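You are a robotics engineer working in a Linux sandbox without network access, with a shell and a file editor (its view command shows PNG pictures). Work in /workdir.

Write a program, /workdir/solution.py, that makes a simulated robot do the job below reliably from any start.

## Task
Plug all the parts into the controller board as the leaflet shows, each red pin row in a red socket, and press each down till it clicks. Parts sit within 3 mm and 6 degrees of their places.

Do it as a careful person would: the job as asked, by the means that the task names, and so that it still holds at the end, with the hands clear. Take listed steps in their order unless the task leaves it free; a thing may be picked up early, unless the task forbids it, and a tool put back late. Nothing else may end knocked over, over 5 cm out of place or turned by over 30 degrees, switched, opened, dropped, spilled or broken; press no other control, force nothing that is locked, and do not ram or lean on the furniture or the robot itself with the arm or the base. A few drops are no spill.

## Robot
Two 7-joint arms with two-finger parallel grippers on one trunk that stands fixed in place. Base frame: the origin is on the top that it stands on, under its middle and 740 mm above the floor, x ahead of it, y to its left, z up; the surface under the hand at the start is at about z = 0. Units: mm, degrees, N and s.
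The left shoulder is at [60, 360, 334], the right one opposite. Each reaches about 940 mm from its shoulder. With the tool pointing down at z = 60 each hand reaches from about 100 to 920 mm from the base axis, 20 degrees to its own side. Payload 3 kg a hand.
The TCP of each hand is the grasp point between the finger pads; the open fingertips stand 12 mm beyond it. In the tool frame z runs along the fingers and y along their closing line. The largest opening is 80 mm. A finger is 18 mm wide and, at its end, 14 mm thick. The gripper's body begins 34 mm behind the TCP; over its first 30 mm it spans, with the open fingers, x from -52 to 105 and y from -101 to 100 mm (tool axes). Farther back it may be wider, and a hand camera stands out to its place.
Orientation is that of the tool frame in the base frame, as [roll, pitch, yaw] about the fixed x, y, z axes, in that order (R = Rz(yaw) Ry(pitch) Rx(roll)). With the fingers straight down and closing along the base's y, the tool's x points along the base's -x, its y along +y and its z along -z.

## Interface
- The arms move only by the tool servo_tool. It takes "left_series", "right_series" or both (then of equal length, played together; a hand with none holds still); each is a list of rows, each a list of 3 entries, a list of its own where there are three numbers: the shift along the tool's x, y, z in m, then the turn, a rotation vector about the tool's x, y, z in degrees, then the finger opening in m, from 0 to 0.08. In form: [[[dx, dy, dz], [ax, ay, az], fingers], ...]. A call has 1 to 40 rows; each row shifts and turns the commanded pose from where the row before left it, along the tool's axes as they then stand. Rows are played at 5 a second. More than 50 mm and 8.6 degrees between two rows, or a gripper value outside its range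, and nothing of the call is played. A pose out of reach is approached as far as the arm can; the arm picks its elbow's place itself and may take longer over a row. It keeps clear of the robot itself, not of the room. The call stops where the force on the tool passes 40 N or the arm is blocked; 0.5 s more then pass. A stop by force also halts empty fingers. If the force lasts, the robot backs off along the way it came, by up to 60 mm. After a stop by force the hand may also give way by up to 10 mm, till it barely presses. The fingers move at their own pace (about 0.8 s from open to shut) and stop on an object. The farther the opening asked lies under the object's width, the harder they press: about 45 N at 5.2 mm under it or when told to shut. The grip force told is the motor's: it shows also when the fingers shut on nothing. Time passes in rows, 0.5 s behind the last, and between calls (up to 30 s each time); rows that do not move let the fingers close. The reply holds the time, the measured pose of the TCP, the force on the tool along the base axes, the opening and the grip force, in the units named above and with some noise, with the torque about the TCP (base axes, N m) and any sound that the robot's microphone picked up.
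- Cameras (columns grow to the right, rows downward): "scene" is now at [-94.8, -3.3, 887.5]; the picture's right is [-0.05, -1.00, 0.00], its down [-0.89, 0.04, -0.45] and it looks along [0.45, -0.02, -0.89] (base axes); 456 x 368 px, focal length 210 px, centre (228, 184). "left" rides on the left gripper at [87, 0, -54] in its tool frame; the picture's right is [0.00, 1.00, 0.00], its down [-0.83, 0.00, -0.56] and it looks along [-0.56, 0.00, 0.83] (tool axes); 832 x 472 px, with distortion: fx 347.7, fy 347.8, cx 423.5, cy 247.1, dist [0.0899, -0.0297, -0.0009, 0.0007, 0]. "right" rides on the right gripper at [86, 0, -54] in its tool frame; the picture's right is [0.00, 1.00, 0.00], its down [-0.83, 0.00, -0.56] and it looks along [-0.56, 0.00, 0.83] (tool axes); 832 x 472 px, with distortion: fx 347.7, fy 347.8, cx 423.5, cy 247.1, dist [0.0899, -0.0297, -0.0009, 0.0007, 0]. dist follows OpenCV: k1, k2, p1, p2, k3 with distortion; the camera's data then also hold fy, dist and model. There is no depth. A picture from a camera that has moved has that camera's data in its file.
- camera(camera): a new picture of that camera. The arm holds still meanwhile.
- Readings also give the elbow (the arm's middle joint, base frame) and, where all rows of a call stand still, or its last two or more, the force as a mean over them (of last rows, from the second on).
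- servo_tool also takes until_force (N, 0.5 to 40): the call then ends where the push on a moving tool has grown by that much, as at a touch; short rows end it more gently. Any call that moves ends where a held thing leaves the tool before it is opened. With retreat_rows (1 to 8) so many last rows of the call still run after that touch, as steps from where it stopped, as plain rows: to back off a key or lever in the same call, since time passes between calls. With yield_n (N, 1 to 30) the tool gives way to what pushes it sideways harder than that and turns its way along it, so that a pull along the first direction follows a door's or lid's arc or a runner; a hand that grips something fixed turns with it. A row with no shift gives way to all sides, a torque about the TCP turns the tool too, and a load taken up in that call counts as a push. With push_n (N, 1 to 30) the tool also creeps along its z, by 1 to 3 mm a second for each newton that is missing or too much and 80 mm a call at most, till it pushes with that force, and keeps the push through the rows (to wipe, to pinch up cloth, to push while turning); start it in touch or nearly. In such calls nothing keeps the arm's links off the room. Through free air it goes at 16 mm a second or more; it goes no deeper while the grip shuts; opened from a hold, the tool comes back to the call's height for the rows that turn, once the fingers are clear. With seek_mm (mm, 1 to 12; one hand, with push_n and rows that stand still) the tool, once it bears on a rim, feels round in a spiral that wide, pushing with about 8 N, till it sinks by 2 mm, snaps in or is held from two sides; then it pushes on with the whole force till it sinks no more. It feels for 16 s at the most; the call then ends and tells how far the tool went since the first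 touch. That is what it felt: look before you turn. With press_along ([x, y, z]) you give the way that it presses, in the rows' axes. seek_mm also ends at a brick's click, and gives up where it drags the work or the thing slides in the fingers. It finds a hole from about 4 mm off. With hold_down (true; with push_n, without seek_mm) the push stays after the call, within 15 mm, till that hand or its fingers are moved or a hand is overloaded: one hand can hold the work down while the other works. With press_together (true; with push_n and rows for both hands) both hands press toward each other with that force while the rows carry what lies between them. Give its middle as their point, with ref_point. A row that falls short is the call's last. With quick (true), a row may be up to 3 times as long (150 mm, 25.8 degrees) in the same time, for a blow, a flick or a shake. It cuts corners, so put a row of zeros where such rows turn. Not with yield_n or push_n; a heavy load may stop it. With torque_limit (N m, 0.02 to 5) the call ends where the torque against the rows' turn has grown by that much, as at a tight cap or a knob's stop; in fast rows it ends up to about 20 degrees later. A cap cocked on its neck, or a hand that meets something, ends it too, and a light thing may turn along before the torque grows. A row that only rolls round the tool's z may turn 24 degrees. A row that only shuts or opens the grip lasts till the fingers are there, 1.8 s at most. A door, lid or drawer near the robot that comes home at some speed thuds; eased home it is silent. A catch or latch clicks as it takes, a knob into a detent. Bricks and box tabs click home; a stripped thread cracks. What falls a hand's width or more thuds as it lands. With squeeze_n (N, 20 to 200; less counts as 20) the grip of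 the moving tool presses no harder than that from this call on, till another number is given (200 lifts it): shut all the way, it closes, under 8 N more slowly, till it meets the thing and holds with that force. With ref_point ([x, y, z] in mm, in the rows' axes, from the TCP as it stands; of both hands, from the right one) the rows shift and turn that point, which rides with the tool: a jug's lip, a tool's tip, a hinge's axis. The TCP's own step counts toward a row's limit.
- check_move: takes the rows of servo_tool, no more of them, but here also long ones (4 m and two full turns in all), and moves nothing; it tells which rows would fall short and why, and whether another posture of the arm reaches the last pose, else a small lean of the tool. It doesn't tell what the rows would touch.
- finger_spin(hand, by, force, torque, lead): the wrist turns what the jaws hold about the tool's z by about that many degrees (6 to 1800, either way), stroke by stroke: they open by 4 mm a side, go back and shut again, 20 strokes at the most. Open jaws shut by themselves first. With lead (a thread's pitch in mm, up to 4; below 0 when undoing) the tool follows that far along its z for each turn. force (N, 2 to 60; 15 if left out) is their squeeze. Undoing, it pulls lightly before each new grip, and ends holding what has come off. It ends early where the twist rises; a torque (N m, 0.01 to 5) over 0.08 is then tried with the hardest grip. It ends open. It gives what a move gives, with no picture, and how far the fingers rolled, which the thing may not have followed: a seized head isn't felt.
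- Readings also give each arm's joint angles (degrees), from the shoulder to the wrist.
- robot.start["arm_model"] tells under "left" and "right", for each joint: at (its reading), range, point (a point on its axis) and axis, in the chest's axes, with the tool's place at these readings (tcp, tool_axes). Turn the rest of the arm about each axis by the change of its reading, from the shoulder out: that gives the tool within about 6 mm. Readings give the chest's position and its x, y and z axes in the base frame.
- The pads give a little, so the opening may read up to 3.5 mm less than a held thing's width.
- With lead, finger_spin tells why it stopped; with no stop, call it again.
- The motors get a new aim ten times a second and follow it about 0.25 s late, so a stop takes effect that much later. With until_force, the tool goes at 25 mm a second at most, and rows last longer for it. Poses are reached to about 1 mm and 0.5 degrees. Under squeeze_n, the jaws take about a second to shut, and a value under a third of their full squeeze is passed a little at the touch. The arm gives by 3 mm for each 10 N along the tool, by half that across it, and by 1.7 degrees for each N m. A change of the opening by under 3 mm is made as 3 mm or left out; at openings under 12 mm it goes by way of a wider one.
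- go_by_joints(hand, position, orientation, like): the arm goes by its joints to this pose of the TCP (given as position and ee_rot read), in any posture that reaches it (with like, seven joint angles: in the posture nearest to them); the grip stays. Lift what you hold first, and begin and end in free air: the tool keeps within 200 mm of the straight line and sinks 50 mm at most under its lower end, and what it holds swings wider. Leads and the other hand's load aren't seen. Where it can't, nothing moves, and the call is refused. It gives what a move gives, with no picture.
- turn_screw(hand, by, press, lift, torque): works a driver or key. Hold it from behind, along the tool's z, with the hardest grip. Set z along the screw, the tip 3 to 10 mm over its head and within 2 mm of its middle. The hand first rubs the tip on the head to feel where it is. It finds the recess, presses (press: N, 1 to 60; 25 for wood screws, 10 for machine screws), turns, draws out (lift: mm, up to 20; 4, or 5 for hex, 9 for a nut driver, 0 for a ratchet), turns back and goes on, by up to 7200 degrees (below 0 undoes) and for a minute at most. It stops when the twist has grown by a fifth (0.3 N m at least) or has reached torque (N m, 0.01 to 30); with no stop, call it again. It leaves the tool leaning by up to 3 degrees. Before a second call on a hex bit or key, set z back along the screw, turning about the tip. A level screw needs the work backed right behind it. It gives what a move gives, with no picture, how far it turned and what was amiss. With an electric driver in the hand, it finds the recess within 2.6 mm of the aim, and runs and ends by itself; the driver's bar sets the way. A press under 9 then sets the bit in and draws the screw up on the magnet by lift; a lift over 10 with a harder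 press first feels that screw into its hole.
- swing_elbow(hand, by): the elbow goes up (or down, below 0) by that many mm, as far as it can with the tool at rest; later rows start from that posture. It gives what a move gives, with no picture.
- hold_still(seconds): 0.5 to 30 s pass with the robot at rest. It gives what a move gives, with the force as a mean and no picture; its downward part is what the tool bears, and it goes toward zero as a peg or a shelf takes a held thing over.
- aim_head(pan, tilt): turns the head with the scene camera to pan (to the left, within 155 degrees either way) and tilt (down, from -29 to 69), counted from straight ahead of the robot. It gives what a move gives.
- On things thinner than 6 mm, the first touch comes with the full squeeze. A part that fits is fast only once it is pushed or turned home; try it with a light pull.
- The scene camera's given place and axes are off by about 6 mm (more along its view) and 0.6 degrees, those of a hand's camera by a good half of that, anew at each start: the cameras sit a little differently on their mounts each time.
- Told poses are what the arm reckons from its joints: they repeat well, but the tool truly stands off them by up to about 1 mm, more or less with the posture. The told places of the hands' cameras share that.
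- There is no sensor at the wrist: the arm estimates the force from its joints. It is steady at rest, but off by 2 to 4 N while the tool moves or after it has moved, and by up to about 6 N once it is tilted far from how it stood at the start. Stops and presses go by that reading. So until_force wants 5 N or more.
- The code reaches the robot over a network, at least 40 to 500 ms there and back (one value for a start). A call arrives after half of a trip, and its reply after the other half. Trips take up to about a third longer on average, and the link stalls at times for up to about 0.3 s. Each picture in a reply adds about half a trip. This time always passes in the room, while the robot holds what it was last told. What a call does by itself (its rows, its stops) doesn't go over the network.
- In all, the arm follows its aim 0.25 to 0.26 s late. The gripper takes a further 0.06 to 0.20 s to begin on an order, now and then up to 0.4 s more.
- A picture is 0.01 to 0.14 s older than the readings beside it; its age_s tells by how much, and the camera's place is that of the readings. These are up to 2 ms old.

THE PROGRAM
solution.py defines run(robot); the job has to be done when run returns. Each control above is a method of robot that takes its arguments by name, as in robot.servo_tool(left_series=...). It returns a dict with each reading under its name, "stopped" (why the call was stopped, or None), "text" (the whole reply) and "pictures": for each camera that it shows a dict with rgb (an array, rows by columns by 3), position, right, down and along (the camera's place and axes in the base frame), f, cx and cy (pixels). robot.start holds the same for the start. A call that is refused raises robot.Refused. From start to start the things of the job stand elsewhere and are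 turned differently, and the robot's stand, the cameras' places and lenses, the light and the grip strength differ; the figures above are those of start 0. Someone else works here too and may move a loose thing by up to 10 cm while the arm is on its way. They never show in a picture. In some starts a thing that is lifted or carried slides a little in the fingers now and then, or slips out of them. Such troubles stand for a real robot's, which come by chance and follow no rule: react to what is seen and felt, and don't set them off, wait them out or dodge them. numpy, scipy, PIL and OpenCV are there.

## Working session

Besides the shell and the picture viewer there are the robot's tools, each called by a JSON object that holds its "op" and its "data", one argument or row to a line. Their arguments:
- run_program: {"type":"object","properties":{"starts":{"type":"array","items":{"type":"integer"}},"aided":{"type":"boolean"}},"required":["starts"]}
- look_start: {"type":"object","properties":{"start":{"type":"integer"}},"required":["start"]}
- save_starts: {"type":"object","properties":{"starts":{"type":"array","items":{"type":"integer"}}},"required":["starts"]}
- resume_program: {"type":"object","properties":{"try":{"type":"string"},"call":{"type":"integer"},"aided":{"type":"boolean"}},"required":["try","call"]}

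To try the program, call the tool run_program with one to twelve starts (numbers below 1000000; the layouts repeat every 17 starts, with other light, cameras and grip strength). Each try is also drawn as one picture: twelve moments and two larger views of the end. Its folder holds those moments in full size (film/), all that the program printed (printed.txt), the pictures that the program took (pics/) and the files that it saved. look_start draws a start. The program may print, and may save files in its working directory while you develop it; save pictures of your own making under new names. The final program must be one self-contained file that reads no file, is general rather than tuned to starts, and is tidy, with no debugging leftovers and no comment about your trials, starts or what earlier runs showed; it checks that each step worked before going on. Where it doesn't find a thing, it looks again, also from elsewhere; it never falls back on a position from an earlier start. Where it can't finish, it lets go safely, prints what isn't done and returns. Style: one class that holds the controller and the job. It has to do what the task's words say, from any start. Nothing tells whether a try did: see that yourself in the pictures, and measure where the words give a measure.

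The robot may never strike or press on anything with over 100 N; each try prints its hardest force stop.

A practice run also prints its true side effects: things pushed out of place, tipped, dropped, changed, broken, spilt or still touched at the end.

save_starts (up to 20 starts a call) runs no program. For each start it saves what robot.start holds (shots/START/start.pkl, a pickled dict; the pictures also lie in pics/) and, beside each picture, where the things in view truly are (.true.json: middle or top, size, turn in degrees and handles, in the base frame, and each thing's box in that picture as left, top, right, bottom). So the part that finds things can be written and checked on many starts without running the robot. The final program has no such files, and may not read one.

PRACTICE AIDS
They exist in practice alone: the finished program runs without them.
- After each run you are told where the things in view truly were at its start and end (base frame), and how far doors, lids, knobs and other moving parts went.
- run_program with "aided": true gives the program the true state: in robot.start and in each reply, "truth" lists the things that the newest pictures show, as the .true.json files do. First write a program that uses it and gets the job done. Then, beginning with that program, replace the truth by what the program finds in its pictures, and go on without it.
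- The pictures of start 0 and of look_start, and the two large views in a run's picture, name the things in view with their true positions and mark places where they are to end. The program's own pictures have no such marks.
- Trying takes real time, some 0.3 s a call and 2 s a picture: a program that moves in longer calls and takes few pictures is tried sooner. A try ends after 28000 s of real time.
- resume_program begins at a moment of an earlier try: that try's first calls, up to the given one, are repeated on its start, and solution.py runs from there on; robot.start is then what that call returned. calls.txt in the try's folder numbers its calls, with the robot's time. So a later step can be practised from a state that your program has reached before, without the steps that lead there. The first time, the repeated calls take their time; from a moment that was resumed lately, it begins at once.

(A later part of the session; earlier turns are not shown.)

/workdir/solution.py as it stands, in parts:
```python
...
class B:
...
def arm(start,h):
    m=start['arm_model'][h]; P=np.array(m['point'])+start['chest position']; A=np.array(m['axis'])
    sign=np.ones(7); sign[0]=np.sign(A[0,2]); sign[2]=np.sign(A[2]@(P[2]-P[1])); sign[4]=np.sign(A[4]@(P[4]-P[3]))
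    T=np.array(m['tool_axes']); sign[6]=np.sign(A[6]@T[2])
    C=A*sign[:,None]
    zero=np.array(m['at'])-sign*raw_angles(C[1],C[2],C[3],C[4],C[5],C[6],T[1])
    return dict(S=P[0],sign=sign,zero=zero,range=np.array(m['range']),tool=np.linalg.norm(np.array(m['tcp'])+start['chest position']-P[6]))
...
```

```bash
cd /workdir; cat $(ls -d runs/*|tail -1)/printed.txt | head -60 | cut -c1-330
```

```text
go right 1.9 wall 2.1 [-0.7  0.   0.5] 0.25 [  8. -26.   2. 163.   1.  43.   9.] [8.0, -36.9, 1.9, 153.7, 1.3, 63.1, 8.8] None
  still [399.6, -299.8, 330.4] [180.0, 0.1, -179.9] [8.0, -36.8, 2.0, 153.5, 1.3, 63.2, 8.9] 3.1
time: 3.1
left_position: [559.4, 403.9, 322.3]
left_ee_rot: [-180.0, 0.0, -180.0]
left_force: [0.0, 0.2, 0.4]
left_mean force: [0.01, 0.17, 0.45]
left_torque: [0.03, -0.01, -0.01]
left_width: 80.1
left_grasp_force: 0.0
left_joint angles: [-4.7, -7.2, -0.3, 128.5, -0.1, 58.7, -4.9]
left_elbow: [101.8, 363.9, 658.1]
right_position: [399.6, -299.8, 330.4]
right_ee_rot: [180.0, 0.1, -179.9]
right_force: [0.4, -0.2, 1.3]
right_mean force: [0.3, -0.25, 1.25]
right_torque: [-0.05, -0.06, 0.06]
right_width: 80.1
right_grasp_force: 0.2
right_joint angles: [8.0, -36.8, 2.0, 153.5, 1.3, 63.2, 8.9]
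right_elbow: [-63.1, -374.0, 635.9]
right joints allow a turn about the tool's z of: [160.0, -270.0]
chest position: [-0.1, -0.1, 333.9]
chest axes: [[1.0, 0.0, 0.0], [0.0, 1.0, 0.0], [0.0, 0.0, 1.0]]
head pan, tilt: [-2.5, 63.9]
go left 1.6 wall 1.4 [-0.2 -0.5 -0.5] 0.25 [  8. -26.   2. 163.   1.  43.   9.] [7.9, -36.8, 2.1, 153.7, 1.3, 63.0, 9.0] None
  still [400.2, 299.6, 329.5] [180.0, 0.0, -179.9] [7.9, -36.6, 2.0, 153.5, 1.4, 63.1, 8.9] 5.9
go left 3.2 wall 3.7 [ 0.4 -0.3 -0.1] 0.22 [ 57.  12. -17. 164.  40.   6.  90.] [21.5, -15.7, 8.8, 168.2, 5.2, 27.5, 115.5] None
  still [350.3, 199.6, 149.7] [179.9, 0.0, -89.9] [21.5, -15.7, 8.8, 168.3, 5.2, 27.5, 115.4] 10.3
go left 7.9 wall 9.7 [ 0.4 -0.3 -0.2] 0.2 [ -79.   94.   73.  159. -107.   88. -189.] [-79.0, 90.4, 94.6, 160.6, -85.7, 91.9, -188.3] None
  still [350.3, 199.8, 149.8] [179.8, 0.1, -90.0] [-79.0, 90.4, 94.6, 160.6, -85.6, 91.9, -188.3] 19.4
  still [350.3, 199.8, 149.8] [179.8, 0.1, -90.0] [-79.0, 90.4, 94.6, 160.6, -85.6, 91.9, -188.3] 20.6
  still [349.9, 200.1, 100.1] [-179.7, -0.3, -90.0] [-78.7, 82.0, 85.0, 160.8, -92.3, 80.5, -188.0] 23.3
  still [349.9, 199.9, 150.1] [179.9, 0.2, -90.0] [-79.6, 82.4, 95.2, 160.8, -82.5, 84.8, -188.8] 26.1
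facing crossed
  still [349.9, 199.9, 150.0] [179.9, 0.2, -90.0] [-79.6, 82.4, 95.2, 160.8, -82.5, 84.8, -188.8] 27.9
  still [400.1, -299.6, 330.2] [180.0, 0.1, -179.9] [8.0, -36.8, 2.0, 153.5, 1.3, 63.1, 8.9] 29.6
go left 5.5 wall 5.4 [-0.1  0.3  0.2] 0.17 [  0.  -3.  49. 149. 129.  58. -63.] [3.9, -19.9, 31.5, 163.0, 117.8, 70.8, -54.4] None
go right 4.3 wall 5.2 [0.1 0.1 0.1] 0.1 [  37.  -13.    2.  159.  119.   61. -150.] [26.4, -27.2, -6.1, 169.1, 99.0, 67.1, -142.5] None
every row is in reach ['stopped', 'text', 'every row is in reach', 'truth', 'pictures']
   [  0.6  -0.4 -50.1] [-1.0, 3.4, 4.4] [0.5, -3.2, -1.6] None
   [  0.8  -0.2 -34.4] [-0.6, 3.1, 2.1] [0.4, -3.2, -1.6] None
   [ -0.3   0.2 -24.8] [0.2, 3.1, 3.0] [0.4, -3.2, -1.6] None
   [  0.3   0.3 -19.9] [-0.8, 3.2, 3.4] [0.3, -3.2, -1.6] None
   [ -0.4  -0.2 -17.4] [0.1, 1.7, 3.0] [0.3, -2.2, -1.5] None
   [  0.1  -0.4 -15.8] [-2.1, -1.6, 4.4] [1.4, 1.5, -3.1] None
   [ -0.3  -0.5 -14.5] [-0.6, -6.4, 3.6] [0.3, 5.2, -3.1] None
right t 48.4 err [-1.2  3.3 -0.5] 0.15 [25.1, -28.2, -6.2, 169.8, 97.7, 67.7, -142.0] [0.4, 2.5, 3.3] []
go right 4.3 wall 4.2 [ 0.4  0.  -0.1] 0.28 [  8. -26.   2. 163.   1.  43.   9.] [7.6, -36.7, 2.1, 153.6, 1.6, 63.0, 8.6] None
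120 crossed
  still [329.9, 10.1, 281.7] [-99.9, -0.1, -180.0] [3.9, -19.8, 31.5, 162.9, 117.8, 70.8, -54.5] 53.9
  still [399.9, -300.0, 330.0] [179.8, 0.1, -179.9] [7.6, -36.8, 2.1, 153.6, 1.6, 63.0, 8.6] 55.1
go left 2.5 wall 2.5 [ 0.  -0.1  0. ] 0.22 [  12.   -3.   42.  145.  117.   36. -141.] [22.8, -23.6, 20.9, 158.8, 101.7, 46.0, -126.7] None
go right 2.7 wall 3.2 [-0.5 -0.1 -0.3] 0.24 [ 43. -17.   5. 155. 105.  38. -42.] [24.8, -37.7, 7.0, 165.6, 84.6, 51.8, -27.1] None
every row is in reach ['stopped', 'text', 'every row is in reach', 'truth', 'pictures']
   [  0.5  -0.2 -49.5] [1.0, 3.8, 3.3] [-1.0, -3.2, -4.0] None
   [  0.9  -0.2 -34.9] [0.6, 0.9, 1.0] [-0.9, -3.3, -4.0] None
   [  0.   -0.1 -25.1] [-0.1, 1.6, 2.0] [-1.0, -3.3, -4.0] None
   [ -0.1   0.1 -20. ] [-1.0, 3.3, 2.0] [-1.0, -3.2, -4.0] None
   [ -0.1  -0.1 -16.8] [-0.8, 3.0, 4.2] [-0.9, -3.2, -3.9] None
```

```bash
cd /workdir
mkdir -p src; cat > src/b_geom.py <<'EOF'
# ---------------------------------------------------------------------------------------------
# Geometry. Poses are 4 x 4 matrices in mm. A box is a 5 x 3 array: its axes, middle, half sizes.
# ---------------------------------------------------------------------------------------------
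def unit(v):
    return v / np.maximum(np.linalg.norm(v, axis=-1, keepdims=True), 1e-9)


def turn(axis, degrees):
    """Rotation matrices about 'x', 'y', 'z' or a vector, for any array of angles."""
    axis = np.eye(3)["xyz".index(axis)] if isinstance(axis, str) else unit(np.asarray(axis, float))
    a = np.radians(degrees)[..., None, None]
    k = np.cross(np.eye(3), axis)
    return np.eye(3) + np.sin(a) * k + (1 - np.cos(a)) * (k @ k)


def pose(rot=np.eye(3), at=(0, 0, 0)):
    rot, at = np.asarray(rot, float), np.asarray(at, float)
    out = np.zeros(np.broadcast_shapes(rot.shape[:-2], at.shape[:-1]) + (4, 4))
    out[..., :3, :3], out[..., :3, 3], out[..., 3, 3] = rot, at, 1
    return out


def shift(x=0.0, y=0.0, z=0.0):
    return pose(at=np.stack(np.broadcast_arrays(x, y, z), -1))


def inverse(T):
    return np.linalg.inv(T)


def carry(T, points):
    return np.asarray(points, float) @ np.swapaxes(T[..., :3, :3], -1, -2) + (
        T[:3, 3] if T.ndim == 2 else T[..., None, :3, 3])


def twist(six):
    """The pose made of a shift and a rotation vector (radians)."""
    six = np.asarray(six, float)
    return pose(Rotation.from_rotvec(six[..., 3:]).as_matrix(), six[..., :3])


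def untwist(T):
    return np.concatenate([T[..., :3, 3], Rotation.from_matrix(T[..., :3, :3]).as_rotvec()], -1)


def apart(A, B):
    """Distance (mm) and angle (degrees) between poses."""
    trace = (A[..., :3, :3] * B[..., :3, :3]).sum((-1, -2))
    return (np.linalg.norm(A[..., :3, 3] - B[..., :3, 3], axis=-1),
            np.degrees(np.arccos(np.clip((trace - 1) / 2, -1, 1))))


def angle(a, b):
    return np.degrees(np.arccos(np.clip((unit(a) * unit(b)).sum(-1), -1, 1)))


def angle_about(axis, a, b):
    return np.degrees(np.arctan2((np.cross(a, b) * axis).sum(-1), (a * b).sum(-1)))


def grid(*axes):
    return np.stack(np.meshgrid(*axes, indexing="ij"), -1).reshape(-1, len(axes)).astype(float)


def sphere_points(n):
    z = 1 - (2 * np.arange(n) + 1) / n
    a = np.arange(n) * np.pi * (3 - 5 ** 0.5)
    return np.stack([np.sqrt(1 - z * z) * np.cos(a), np.sqrt(1 - z * z) * np.sin(a), z], -1)


def facing(directions):
    """Rotations whose z axes are the given directions."""
    z = unit(directions)
    x = unit(np.cross(np.where(np.abs(z[..., 1:2]) < 0.9, [0, 1.0, 0], [1.0, 0, 0]), z))
    return np.stack([x, np.cross(z, x), z], -1)


def box(middle, size, rot=np.eye(3)):
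    return np.vstack([rot.T, middle, np.divide(size, 2)])


def placed(T, boxes):
    """Boxes (n, 5, 3) carried by poses (..., 4, 4)."""
    out = boxes[..., :4, :] @ np.swapaxes(T[..., None, :3, :3], -1, -2)
    out[..., 3, :] += T[..., None, :3, 3]
    return np.concatenate([out, np.broadcast_to(boxes[..., 4:, :], out.shape[:-2] + (1, 3))], -2)


def corners(boxes):
    signs = grid((-1, 1), (-1, 1), (-1, 1))
    return boxes[..., 3:4, :] + (signs * boxes[..., 4:, :]) @ boxes[..., :3, :]


def point_gaps(points, boxes):
    """Signed distance from points (..., p, 3) to boxes (..., n, 5, 3): (..., p, n)."""
    offset = points[..., None, :, :] - boxes[..., 3:4, :]
    d = np.abs(offset @ np.swapaxes(boxes[..., :3, :], -1, -2)) - boxes[..., 4:, :]
    return np.swapaxes(np.linalg.norm(np.maximum(d, 0), axis=-1) + np.minimum(d.max(-1), 0), -1, -2)


def box_gaps(A, B, far=30.0):
    """For each box of A (..., m, 5, 3) its gap to the nearest of B (..., n, 5, 3), up to `far`."""
    near = point_gaps(A[..., 3, :], B) - np.linalg.norm(A[..., 4, :], axis=-1)[..., None] < far
    out = np.full(near.shape, far)
    a = np.broadcast_to(A[..., :, None, :, :], near.shape + (5, 3))[near]
    b = np.broadcast_to(B[..., None, :, :, :], near.shape + (5, 3))[near]
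    R = a[:, :3] @ np.swapaxes(b[:, :3], 1, 2)
    t, ha, hb, S = np.einsum("nij,nj->ni", a[:, :3], b[:, 3] - a[:, 3]), a[:, 4], b[:, 4], np.abs(R)
    gap = np.maximum((np.abs(t) - ha - np.einsum("nij,nj->ni", S, hb)).max(1),
                     (np.abs(np.einsum("nij,ni->nj", R, t)) - hb - np.einsum("nij,ni->nj", S, ha)).max(1))
    close = gap < far
    R, t, ha, hb, S = R[close], t[close, :, None], ha[close, :, None], hb[close, None], S[close]
    i, j = [1, 2, 0], [2, 0, 1]
    edge = (np.abs(t[:, j] * R[:, i] - t[:, i] * R[:, j]) - ha[:, i] * S[:, j] - ha[:, j] * S[:, i]
            - hb[:, :, i] * S[:, :, j] - hb[:, :, j] * S[:, :, i])
    edge = np.where(S < 0.999, edge / np.sqrt(np.maximum(1 - R * R, 1e-6)), -np.inf)
    gap[close] = np.maximum(gap[close], edge.max((1, 2), initial=-np.inf))
    out[near] = np.minimum(gap, far)
    return out.min(-1, initial=far)


def first_hit(origins, rays, boxes):
    """How far along each ray (..., 3) the first box lies, in lengths of the ray, and which it is."""
    o = np.einsum("nij,...nj->...ni", boxes[:, :3], origins[..., None, :] - boxes[:, 3])
    d = np.einsum("nij,...j->...ni", boxes[:, :3], rays) + 1e-9
    t1, t2 = (-boxes[:, 4] - o) / d, (boxes[:, 4] - o) / d
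    enter, leave = np.minimum(t1, t2).max(-1), np.maximum(t1, t2).min(-1)
    t = np.where((enter < leave) & (leave > 0), enter, np.inf)
    return t.min(-1), t.argmin(-1)


# ---------------------------------------------------------------------------------------------
# The arms and hands
# ---------------------------------------------------------------------------------------------
DOWN = np.diag([-1.0, 1.0, -1.0])
TIP = 12.0
PALM = np.array([box((0, 0, -52), (42, 208, 36)), box((0, 0, -90), (52, 208, 42)),
                 box((-40, 0, -60), (24, 32, 36)), box((90, 0, -63), (28, 26, 26), turn("y", -34)),
                 box((52, 0, -81), (62, 10, 12), turn("y", -22)), box((0, 55, -133), (50, 76, 40))])
FINGER = np.array([box((0, 7, 3.3), (18, 14, 17.4)), box((0, 16, -13), (20, 8, 22), turn("x", 28)),
                   box((0, 19, -28), (22, 15, 13))])


def hand_boxes(opening):
    """The two pads, the four finger shanks and the hand's body, in the tool frame."""
    side = shift(y=np.asarray(opening, float) / 2)
    one, other = placed(side, FINGER), placed(pose(turn("z", 180)) @ side, FINGER)
    palm = np.broadcast_to(PALM, one.shape[:-3] + PALM.shape)
    return np.concatenate([one[..., :1, :, :], other[..., :1, :, :], one[..., 1:, :, :],
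                           other[..., 1:, :, :], palm], -3)


def read_arm(start, hand):
    """Link lengths and joint senses of an arm whose joints turn about z, y, z, y, z, y, z."""
    model = start["arm_model"][hand]
    p, axis, tool_z = np.array(model["point"]), np.array(model["axis"]), np.array(model["tool_axes"][2])
    along = np.array([axis[0, 2], 1, axis[2] @ (p[2] - p[1]), 1, axis[4] @ (p[4] - p[3]), 1, axis[6] @ tool_z])
    reach = np.array(model["tcp"]) - p[4]
    return Record(shoulder=p[0] + start["chest position"], sense=np.sign(along), range=np.array(model["range"]),
                  upper=np.linalg.norm(p[2] - p[1]), offset=np.linalg.norm(p[3] - p[2]),
                  fore=abs(axis[4] @ (p[4] - p[3])), wrist=np.linalg.norm(np.cross(reach, tool_z)),
                  tool=reach @ tool_z)


def arm_shape(arm, q):
    """For joint angles (n, 7): the tool's poses and the middles of the balls of ARM_RADII."""
    R, frames = np.eye(3), []
    for axis, a in zip("zyzyzyz", (q * arm.sense).T):
        R = R @ turn(axis, a)
        frames.append(R)
    elbow = arm.shoulder + frames[2] @ [arm.offset, 0, arm.upper]
    wrist = elbow + frames[3] @ [-arm.offset, 0, arm.fore]
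    neck = wrist + frames[5] @ [-arm.wrist, 0, 0]
    balls = ([arm.shoulder + frames[0] @ [0, y, 0] for y in (-65, 65)]
             + [arm.shoulder + frames[2] @ [0, 0, z] for z in (130, 220)]
             + [elbow + frames[3] @ [0, y, 0] for y in (-50, 50)]
             + [wrist + frames[4] @ p for p in ([0, 0, -270], [0, 0, -190], [0, 55, -100], [0, -55, -100],
                                                [0, 75, 0], [0, -75, 0], [0, 0, 0])]
             + [neck + R @ [0, 0, z] for z in (-20, 30, 70)])
    return pose(R, neck + R[..., 2] * arm.tool), np.stack(balls, -2)


ARM_RADII = np.array([65, 65, 65, 65, 62, 62, 62, 60, 45, 45, 55, 55, 60, 52, 50, 50.0])


def solve_arm(arm, tools, steps=72):
    """All postures that reach the tool poses (n, 4, 4): joint angles and the index of the pose."""
    swing = np.arange(steps)[:, None] * 2 * np.pi / steps
    x, y, z7, at = (np.repeat(tools[:, None, :3, k], steps, 1) for k in range(4))
    out = np.cos(swing) * x + np.sin(swing) * y
    reach = at - arm.tool * z7 - arm.wrist * out - arm.shoulder
    bend = np.radians(np.arange(arm.range[3, 1], 30, -1.0))
    ahead = arm.fore + arm.upper * np.cos(bend) + arm.offset * np.sin(bend)
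    aside = arm.offset * (np.cos(bend) - 1) - arm.upper * np.sin(bend)
    spans, span = np.hypot(ahead, aside), np.linalg.norm(reach, axis=-1)
    bend, ahead, aside = (np.interp(span, spans, v)[..., None] for v in (bend, ahead, aside))
    m, n = (reach * out).sum(-1, keepdims=True), (reach * z7).sum(-1, keepdims=True)
    ok = (ahead < np.hypot(m, n))[..., 0] & (span > spans[0]) & (span < spans[-1])
    index = np.nonzero(ok)[0]
    y, z7, out, reach, bend, ahead, aside, m, n = (v[ok] for v in (y, z7, out, reach, bend, ahead, aside, m, n))
    up, left, found = np.array([0, 0, 1.0]), np.array([0, 1.0, 0]), []
    for side in (1, -1):
        lean = np.arctan2(n, m) + side * np.arccos(ahead / np.hypot(m, n))
        z5 = np.cos(lean) * out + np.sin(lean) * z7
        x5 = (reach - ahead * z5) / aside
        z3 = np.cos(bend) * z5 - np.sin(bend) * x5
        for flip in (1, -1):
            axes = [left, up, flip * unit(np.cross(up, z3)), z3, np.cross(z5, x5), z5, np.cross(out, z7), z7, y]
            found.append(np.stack([angle_about(axes[k + 1], axes[k], axes[k + 2]) for k in range(7)], -1))
    middle = arm.range.mean(1)
    q = (np.vstack(found) * arm.sense - middle + 180) % 360 - 180 + middle
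    ok = ((q > arm.range[:, 0] + 3) & (q < arm.range[:, 1] - 3)).all(1)
    return q[ok], np.tile(index, 4)[ok]


def follow(arm, q, tool):
    """The posture in which the arm ends when its tool is led in a straight line to a pose."""
    start = arm_shape(arm, q[None])[0][0]
    way = untwist(inverse(start) @ tool)
    steps = int(max(np.linalg.norm(way[:3]) / 15, np.linalg.norm(way[3:]) / 0.08)) + 1
    scale, path = np.array([1, 1, 1, 300, 300, 300]), []
    for share in np.minimum(np.arange(1, steps + 3) / steps, 1):
        T = arm_shape(arm, q + np.vstack([np.zeros(7), 0.1 * np.eye(7)]))[0]
        errors = untwist(inverse(T[0]) @ np.concatenate([T[1:], (start @ twist(way * share))[None]])) * scale
        J = errors[:7].T / 0.1
        q = q + J.T @ np.linalg.solve(J @ J.T + 0.01 * np.eye(6), errors[7])
        q = np.clip(q, arm.range[:, 0] + 1, arm.range[:, 1] - 1)
        path.append(q)
    miss = apart(arm_shape(arm, q[None])[0][0], tool)
    return np.array(path) if miss[0] < 1 and miss[1] < 0.5 else None


def awkwardness(arm, q):
    """What a posture costs, in seconds of travel that are worth spending to avoid it."""
    room = np.minimum(q - arm.range[:, 0], arm.range[:, 1] - q)
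    margin = np.array([25, 25, 25, 14, 25, 22, 20])
    return (6 * (np.maximum(0, 1 - room / margin) ** 2).sum(-1) + (q[..., 2] / 55) ** 2
            + (q[..., 0] / 85) ** 4 + (q[..., 4] / 130) ** 2 + (np.maximum(0, 55 - q[..., 3]) / 15) ** 2)


EOF
cat > src/a_head.py <<'EOF'
from types import SimpleNamespace as Record
import cv2
import numpy as np
from scipy.spatial.transform import Rotation

EOF
python3 -c "
exec(open('src/a_head.py').read()+open('src/b_geom.py').read())
import pickle,time
d=pickle.load(open('shots/0/start.pkl','rb'))
L=pickle.load(open('runs/005_start1/log.pkl','rb'))
for h in ('left','right'):
    a=read_arm(d,h); print(a.upper,a.offset,a.fore,a.wrist,a.tool,a.sense)
    for l in L[::2]:
        T=pose(Rotation.from_euler('xyz',l[h+'_ee_rot'],degrees=True).as_matrix(),l[h+'_position'])
        j=np.array(l[h+'_joint angles'])
        t=time.time(); q,i=solve_arm(a,T[None],720); t=time.time()-t
        print(len(q),round(t,4),np.round(apart(arm_shape(a,j[None])[0][0],T),2),np.round(q[np.argmin(np.abs(q-j).max(1))]-j,1),np.round(q[np.argmin(awkwardness(a,q))]))
a=read_arm(d,'left')
q=np.array([-79.0, 90.4, 94.6, 160.6, -85.6, 91.9, -188.3]); T=arm_shape(a,q[None])[0][0]
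t=time.time(); print(follow(a,q,shift(z=-50)@T)[-1].round(1),time.time()-t, 'seen [-78.7, 82.0, 85.0, 160.8, -92.3, 80.5, -188.0]')
q=np.array([2.5, -37.5, 2.5, 154.1, 1.5, 63.4, 3.7]); print(follow(a,q,pose(DOWN,(400,60,300)))[-1].round(1),'seen [10.8, -16.3, 29.7, 139.3, 9.7, 55.3, 33.9]')
q=np.array([10.8, -16.3, 29.7, 139.3, 9.7, 55.3, 33.9]); print(follow(a,q,pose(turn('z',90)@DOWN,(400,60,300)))[-1].round(1),'seen [-4.8, -19.3, 44.3, 138.3, 15.9, 57.2, 119.0]')
A=np.array([box((0,0,0),(10,10,10))]);B=np.array([box((20,0,0),(10,10,10),turn('z',45))]); print(box_gaps(A,B), box_gaps(hand_boxes(np.array([10,30.])),A))
"
```

```text
316.0401873180055 82.47478402517947 384.01462 87.94530912556392 207.04957 [-1.  1. -1.  1. -1.  1. -1.]
378 0.0029 [0.4  0.07] [ 0.3  0.1 -0.4 -0.1 -0.1  0.   0. ] [ 35. -14.   6. 139.   2.  55.  40.]
266 0.0025 [0.67 0.07] [-7.5 -2.8  7.  -0.3  4.3  1.1 -3.3] [-34. -41.  68. 136.  41.  68. 100.]
266 0.0022 [0.53 0.03] [-7.6 -2.8  6.9 -0.3  4.2  1.1 -3.3] [-34. -41.  68. 136.  41.  68. 100.]
684 0.0026 [0.13 0.1 ] [ 7.3 -0.3 -7.2 -0.  -0.4 -1.  -0.1] [  17.   -8.    1.  156.  105.   81. -150.]
316.0521001354049 82.49030246034984 383.96776 87.9970989770936 207.03611999999998 [1. 1. 1. 1. 1. 1. 1.]
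389 0.0024 [0.77 0.05] [ 0.   0.1 -0.  -0.1  0.   0.   0. ] [  11.  -31.   -5.  157.   69.   68. -121.]
405 0.0024 [0.37 0.05] [ 0.1 -0.1 -0.1 -0.  -0.3 -0.   0.2] [  15.  -31.   -5.  157.   71.   65. -121.]
405 0.0025 [0.57 0.04] [ 0.1 -0.1 -0.2 -0.  -0.3 -0.   0.1] [  14.  -31.   -5.  157.   71.   65. -121.]
348 0.0023 [0.76 0.07] [ 0.7 -0.  -0.7 -0.1 -0.3 -0.   0.2] [ 37. -17.   6. 134.  23.  49. -60.]
[ -79.    89.8   84.7  160.5  -94.7   88.  -188.3] 0.003983497619628906 seen [-78.7, 82.0, 85.0, 160.8, -92.3, 80.5, -188.0]
[ 13.4 -15.6  27.2 138.9   8.6  55.4  34.8] seen [10.8, -16.3, 29.7, 139.3, 9.7, 55.3, 33.9]Traceback (most recent call last):
  File "<string>", line 17, in <module>
    q=np.array([10.8, -16.3, 29.7, 139.3, 9.7, 55.3, 33.9]); print(follow(a,q,pose(turn('z',90)@DOWN,(400,60,300)))[-1].round(1),'seen [-4.8, -19.3, 44.3, 138.3, 15.9, 57.2, 119.0]')
                                                                   ~~~~~~~~~~~~~~~~~~~~~~~~~~~~~~~~~~~~~~~~~~~~~~~~^^^^
TypeError: 'NoneType' object is not subscriptable
```

```bash
cd /workdir; cat > src/f_motion.py <<'EOF'
HANDS = ("left", "right")
OTHER = {"left": "right", "right": "left"}
SIDE = {"left": 1, "right": -1}


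class Assembler:
    """Drives the two arms and plugs the kit's parts into the controller board."""

    def __init__(self, robot):
        self.robot = robot
        self.reading = robot.start
        self.arms = {hand: read_arm(robot.start, hand) for hand in HANDS}
        self.aim = {hand: self.tool(hand) for hand in HANDS}
        self.asked = {hand: robot.start[hand + "_width"] for hand in HANDS}
        self.held = dict.fromkeys(HANDS)
        self.mount = {}
        self.mount_error = {hand: np.eye(4) for hand in HANDS}
        for hand in HANDS:
            self.mount[hand] = inverse(self.tool(hand)) @ told_pose(robot.start["pictures"][hand])
        self.board = self.mat = self.leaflet = None
        self.clutter = np.zeros((0, 5, 3))
        self.parts = []
        self.random = np.random.default_rng(0)

    # ----- readings and plain moves -----

    def tool(self, hand):
        rot = Rotation.from_euler("xyz", self.reading[hand + "_ee_rot"], degrees=True).as_matrix()
        return pose(rot, self.reading[hand + "_position"])

    def joints(self, hand):
        return np.array(self.reading[hand + "_joint angles"], float)

    def width(self, hand):
        return self.reading[hand + "_width"]

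    def glide(self, hand, *stations, pace=25.0, rest=0, **options):
        """Lead the tool in straight lines through the poses; tells whether it got there unstopped."""
        rows, here, fingers = [], self.aim[hand], float(np.clip(self.asked[hand], 0, 80)) / 1000
        for there in stations:
            way, spin = there[:3, 3] - here[:3, 3], untwist(inverse(here) @ there)[3:]
            count = int(max(np.linalg.norm(way) / pace, np.degrees(np.linalg.norm(spin)) / 7)) + 1
            for _ in range(count):
                step = here[:3, :3].T @ way / count
                rows.append([(step / 1000).tolist(), np.degrees(spin / count).tolist(), fingers])
                here = here @ twist(np.r_[step, spin / count])
        rows += [[[0, 0, 0], [0, 0, 0], fingers]] * rest
        for first in range(0, len(rows), 40):
            self.reading = self.robot.servo_tool(**{hand + "_series": rows[first:first + 40]}, **options)
            if self.reading["stopped"]:
                self.aim[hand] = self.tool(hand)
                return False
        arrived = apart(self.tool(hand), here)[0] < 5 and "push_n" not in options
        self.aim[hand] = here if arrived else self.tool(hand)
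        return arrived

    def settle(self, hand, goal, within=0.25):
        """Small moves until the reading, not just the command, stands at the goal."""
        for _ in range(3):
            off, turned = apart(self.tool(hand), goal)
            if off < within and turned < 2 * within:
                return
            self.glide(hand, self.aim[hand] @ inverse(self.tool(hand)) @ goal, pace=10, rest=1)

    def fingers(self, hand, opening, **options):
        self.asked[hand] = opening
        self.glide(hand, rest=1, **options)

    def swing(self, hand, q):
        """One move by the joints to a posture."""
        goal = arm_shape(self.arms[hand], q[None])[0][0]
        try:
            self.reading = self.robot.go_by_joints(
                hand=hand, position=goal[:3, 3].tolist(), like=q.tolist(),
                orientation=Rotation.from_matrix(goal[:3, :3]).as_euler("xyz", degrees=True).tolist())
        except self.robot.Refused:
            return False
        arrived = not self.reading["stopped"] and apart(self.tool(hand), goal)[0] < 5
        self.aim[hand] = goal if arrived else self.tool(hand)
        return arrived

    # ----- room to move -----

    def load(self, hand, opening=None):
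        """The boxes that ride with a tool, in its frame."""
        boxes = hand_boxes(self.width(hand) if opening is None else opening)
        part = self.held[hand]
        return boxes if part is None else np.vstack([boxes, placed(part.grip, part.kind.hull)])

    def room(self, hand, q, load, scenery, other=None):
        """The least gap (mm) that each of the postures q (n, 7) leaves; other: that arm's posture."""
        tools, balls = arm_shape(self.arms[hand], q)
        boxes = placed(tools, load)
        own = [0, 1, 2, 3, 6, 7]
        gaps = [box_gaps(boxes, np.vstack([scenery, self.stand()])),
                (point_gaps(balls[:, 2:], scenery).min(-1) - ARM_RADII[2:]) / 2,
                point_gaps(balls[:, 8:], self.stand()).min(-1) - ARM_RADII[8:],
                point_gaps(balls[:, own], boxes).min(-1) - ARM_RADII[own]]
        if other is not None:
            other_tool, other_balls = arm_shape(self.arms[OTHER[hand]], np.atleast_2d(other))
            other_boxes = placed(other_tool, self.load(OTHER[hand]))
            spans = np.linalg.norm(balls[:, :, None] - other_balls[:, None], axis=-1)
            gaps += [box_gaps(boxes, other_boxes), (spans - ARM_RADII).min(-1) - ARM_RADII,
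                     point_gaps(balls, other_boxes).min(-1) - ARM_RADII,
                     point_gaps(other_balls, boxes).min(-1) - ARM_RADII]
        return np.min([g.min(-1) for g in gaps], 0)

    def stand(self):
        """The arms' feet and the head's mast."""
        boxes = [box((25, 0, 60), (90, 90, 120)), box((-10, 0, 450), (60, 60, 900), turn("y", -6))]
        for arm in self.arms.values():
            x, y, z = arm.shoulder
            boxes += [box((x - 42, y, 25), (230, 190, 50)), box((x, y, z / 2), (130, 130, z)),
                      box((x, y, z - 60), (125, 125, 120), turn("z", 45))]
        return np.array(boxes)

    def postures(self, hand, tools, load, scenery, gap=8.0, other=None, near=None):
        """The best posture for each tool pose, and its cost (infinite where there is none)."""
        arm = self.arms[hand]
        q, index = solve_arm(arm, tools)
        near = self.joints(hand) if near is None else near
        cost = awkwardness(arm, q) + np.abs(q - near).max(-1) / 45
        best, least = np.zeros((len(tools), 7)), np.full(len(tools), np.inf)
        for _ in range(4):
            order = np.lexsort((cost, index))
            tried = order[np.unique(index[order], return_index=True)[1]]
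            tried = tried[np.isfinite(cost[tried])]
            if not len(tried):
                break
            free = self.room(hand, q[tried], load, scenery, other) >= gap
            best[index[tried[free]]], least[index[tried[free]]] = q[tried[free]], cost[tried[free]]
            last = np.zeros((len(tools), 7))
            last[index[tried]] = q[tried]
            cost[np.isfinite(least[index]) | (np.abs(q - last[index]).max(-1) < 15)] = np.inf
        return best, least

    def route(self, hand, goal, other, start=None):
        """Postures to pass on the way to the goal, so that each swing between them is clear."""
        arm, load, scenery = self.arms[hand], self.load(hand), self.scenery()
        start = self.joints(hand) if start is None else start

        def clear(a, b):
            share = np.linspace(0, 1, int(np.abs(b - a).max() / 2) + 4)[:, None]
            q = a + share * (b - a)
            at = arm_shape(arm, q)[0][:, :3, 3]
            if (np.linalg.norm(at - at[0] - share * (at[-1] - at[0]), axis=1).max() > 170
                    or at[:, 2].min() < min(at[0, 2], at[-1, 2]) - 40):
                return False
            gaps = self.room(hand, q, load, scenery, other)
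            ends = np.linalg.norm(at - at[[0, -1], None], axis=-1) * 0.15 + gaps[[0, -1], None] - 2
            return (gaps >= np.minimum(ends.min(0), 14)).all()

        if clear(start, goal):
            return [goal]
        nodes = [start, goal]
        for end in (start, goal):
            T = arm_shape(arm, end[None])[0][0]
            for away in (shift(z=60) @ T, shift(z=150) @ T, shift(-40, 0, 260) @ T, T @ shift(z=-70),
                         shift(0, 120 * SIDE[hand], 80) @ T):
                path = follow(arm, end, away)
                nodes += [] if path is None else [path[-1]]
            nodes.append(np.r_[self.rest_posture(hand)[:6], end[6]])
        nodes.append((start + goal) / 2)
        blocked, passed = set(), set()
        for attempt in range(3):
            q = np.array(nodes)
            free = self.room(hand, q, load, scenery, other) > 5
            free[:2] = True
            times = np.abs(q[:, None] - q).max(-1) / 45 + 1.2
            while True:
                graph = times * (free[:, None] & free)
                for a, b in blocked:
                    graph[a, b] = graph[b, a] = 0
                before = dijkstra(graph, indices=0, return_predecessors=True)[1]
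                if before[1] < 0 or len(blocked) > 120 * (attempt + 1):
                    break
                chain = [1]
                while chain[0]:
                    chain.insert(0, before[chain[0]])
                for leg in zip(chain, chain[1:]):
                    if leg not in passed:
                        (passed if clear(*q[list(leg)]) else blocked).add(leg)
                        if leg in blocked:
                            break
                else:
                    return list(q[chain[1:]])
            share = self.random.random((25, 1))
            extra = start + share * (goal - start) + self.random.normal(0, 25, (25, 7)) - [0, 20, 0, 0, 0, 0, 0]
            nodes += list(np.clip(extra, arm.range[:, 0] + 12, arm.range[:, 1] - 12))
        return None

    def rest_posture(self, hand):
        """Drawn back over the arm's own side, with the wrist's roll left as it is."""
        return np.array([-12, -42, 0, 150, 0, 72, self.joints(hand)[6].clip(-170, 90)])

    def travel(self, hand, goal, other_stays=False):
        """Take the arm to a posture, after sending the other arm out of the way if need be."""
        other = OTHER[hand]
        if np.abs(goal - self.joints(hand)).max() < 0.3:
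            return True
        for last_try in (False, True):
            fits = self.room(hand, goal[None], self.load(hand), self.scenery(), self.joints(other))[0] > 5
            way = self.route(hand, goal, self.joints(other)) if fits or last_try or other_stays else None
            if way is not None and all(self.swing(hand, q) for q in way):
                return True
            if last_try or other_stays:
                return False
            self.travel(other, self.rest_posture(other), other_stays=True)

EOF
cat > src/a_head.py <<'EOF'
from types import SimpleNamespace as Record

import cv2
import numpy as np
from scipy.sparse.csgraph import dijkstra
from scipy.spatial.transform import Rotation


EOF
cat > e2.py <<'EOF'
import pickle,time
def told_pose(p):
    u,_,v=np.linalg.svd(np.array([p['right'],p['down'],p['along']]).T); return pose(u@v,p['position'])
class Dev(Assembler):
    def scenery(s):
        M,L=s.mat,s.leaflet
        return np.vstack([[box((300,0,-50),(1200,3000,100))],placed(M,np.array([box((0,0,22),(610,250,44)),box((472,180,30),(210,130,62)),box((0,560,400),(3000,100,800)),box((-850,0,400),(100,3000,800))])),
            placed(L,np.array([box((0,-27,131),(424,6,300),turn('x',-27))]))])
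    def snap(s,h,**tag):
        r=s.robot.camera(camera=h); p=r['pictures'][h]
        s.log.append(dict(hand=h,pic=p,tool=s.tool(h),width=s.width(h),truth=r.get('truth'),q=s.joints(h),**tag)); return r
    def view(s,h,target,dist,az,el,tol=20,**tag):
        G=grid(az+np.array([-tol,0,tol]),np.unique(np.minimum(el+np.array([0,10]),90)),(-30,0,30),(dist,dist+25))
        Rc=turn('z',G[:,0])@turn('y',G[:,1]-90)@np.array([[0,1,0],[1,0,0],[0,0,-1.]]).T@turn('z',G[:,2])
        T=pose(Rc,np.array(target)-Rc[:,:,2]*G[:,3:])@inverse(s.mount[h])
        q,c=s.postures(h,T,s.load(h),s.scenery(),gap=10)
        c=c+np.abs(G[:,0]-az)/15+(G[:,1]-el)/8+np.abs(G[:,2])/20+(G[:,3]-dist)/10
        k=np.argmin(c)
        if c[k]>16: print('no view',h,target,az,el,c[k]); return
        t=s.reading['time']
        if not s.travel(h,q[k]): print('no way',h,np.round(s.joints(h)),np.round(q[k]),s.reading['stopped']); return
        if np.abs(s.joints(h)-q[k]).max()>5: print('other posture',np.round(q[k]),s.joints(h))
        return s.snap(h,target=target,**tag)
def run(robot):
    s=Dev(robot); s.log=[]; t0=time.time()
    tr=robot.start['truth']; N={t['name']:t for t in tr}
    L=N['controller leaflet']; s.leaflet=pose(turn('z',L['yaw']),L['centre'][:2]+[0])
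    if 'yellow duster' in N: c=np.array(N['yellow duster']['centre'])+[-180,472,0]
    else: c=np.array(N['controller board']['centre'])
    s.mat=M=pose(turn('z',-90),[c[0],c[1],0])
    for h in HANDS:
        s.fingers(h,0)
    for h in HANDS:
        sd=SIDE[h]
        s.view(h,carry(M,(-230*sd,70,10)),290,0,85,kind='survey')
        s.view(h,carry(M,(-230*sd,-50,10)),290,-60*sd,85,kind='survey')
        s.view(h,carry(M,(0,0,25)),230,0,75,kind='board')
        s.view(h,carry(M,(0,0,25)),230,-90*sd,55,kind='board')
        s.view(h,carry(M,(0,0,25)),230,-170*sd,75,kind='board')
    tr=[t for t in s.log[-1]['truth'] if max(t.get('size',[999]))<90]
    print(len(tr),'parts',s.reading['time'])
    rng=np.random.default_rng(int(robot.start['left_position'][0]*10))
    tr=[t for t in tr if t['tilt']>0 and rng.random()<(0.5 if t['tilt'] in (105,87) else 1) or rng.random()<0.25]
    for h in HANDS:
        sd=SIDE[h]
        for az,el in ((0,75),(-70*sd,55)):
            for t in sorted(tr,key=lambda t:t['centre'][0]*(1 if az else -1)):
                if (t['centre'][1]>c[1])!=(h=='left'): continue
                a=az if t['centre'][0]>330 else az-60*sd
                s.view(h,t['centre'],150,a,el,kind='part',name=t['name'])
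        s.travel(h,s.rest_posture(h))
    print(len(s.log),s.reading['time'],time.time()-t0)
    pickle.dump(dict(log=s.log,mat=M,leaflet=s.leaflet,start=robot.start),open('log.pkl','wb'))
EOF
cat src/a_head.py src/b_geom.py src/f_motion.py e2.py > solution.py
```

```text
(no output)
```

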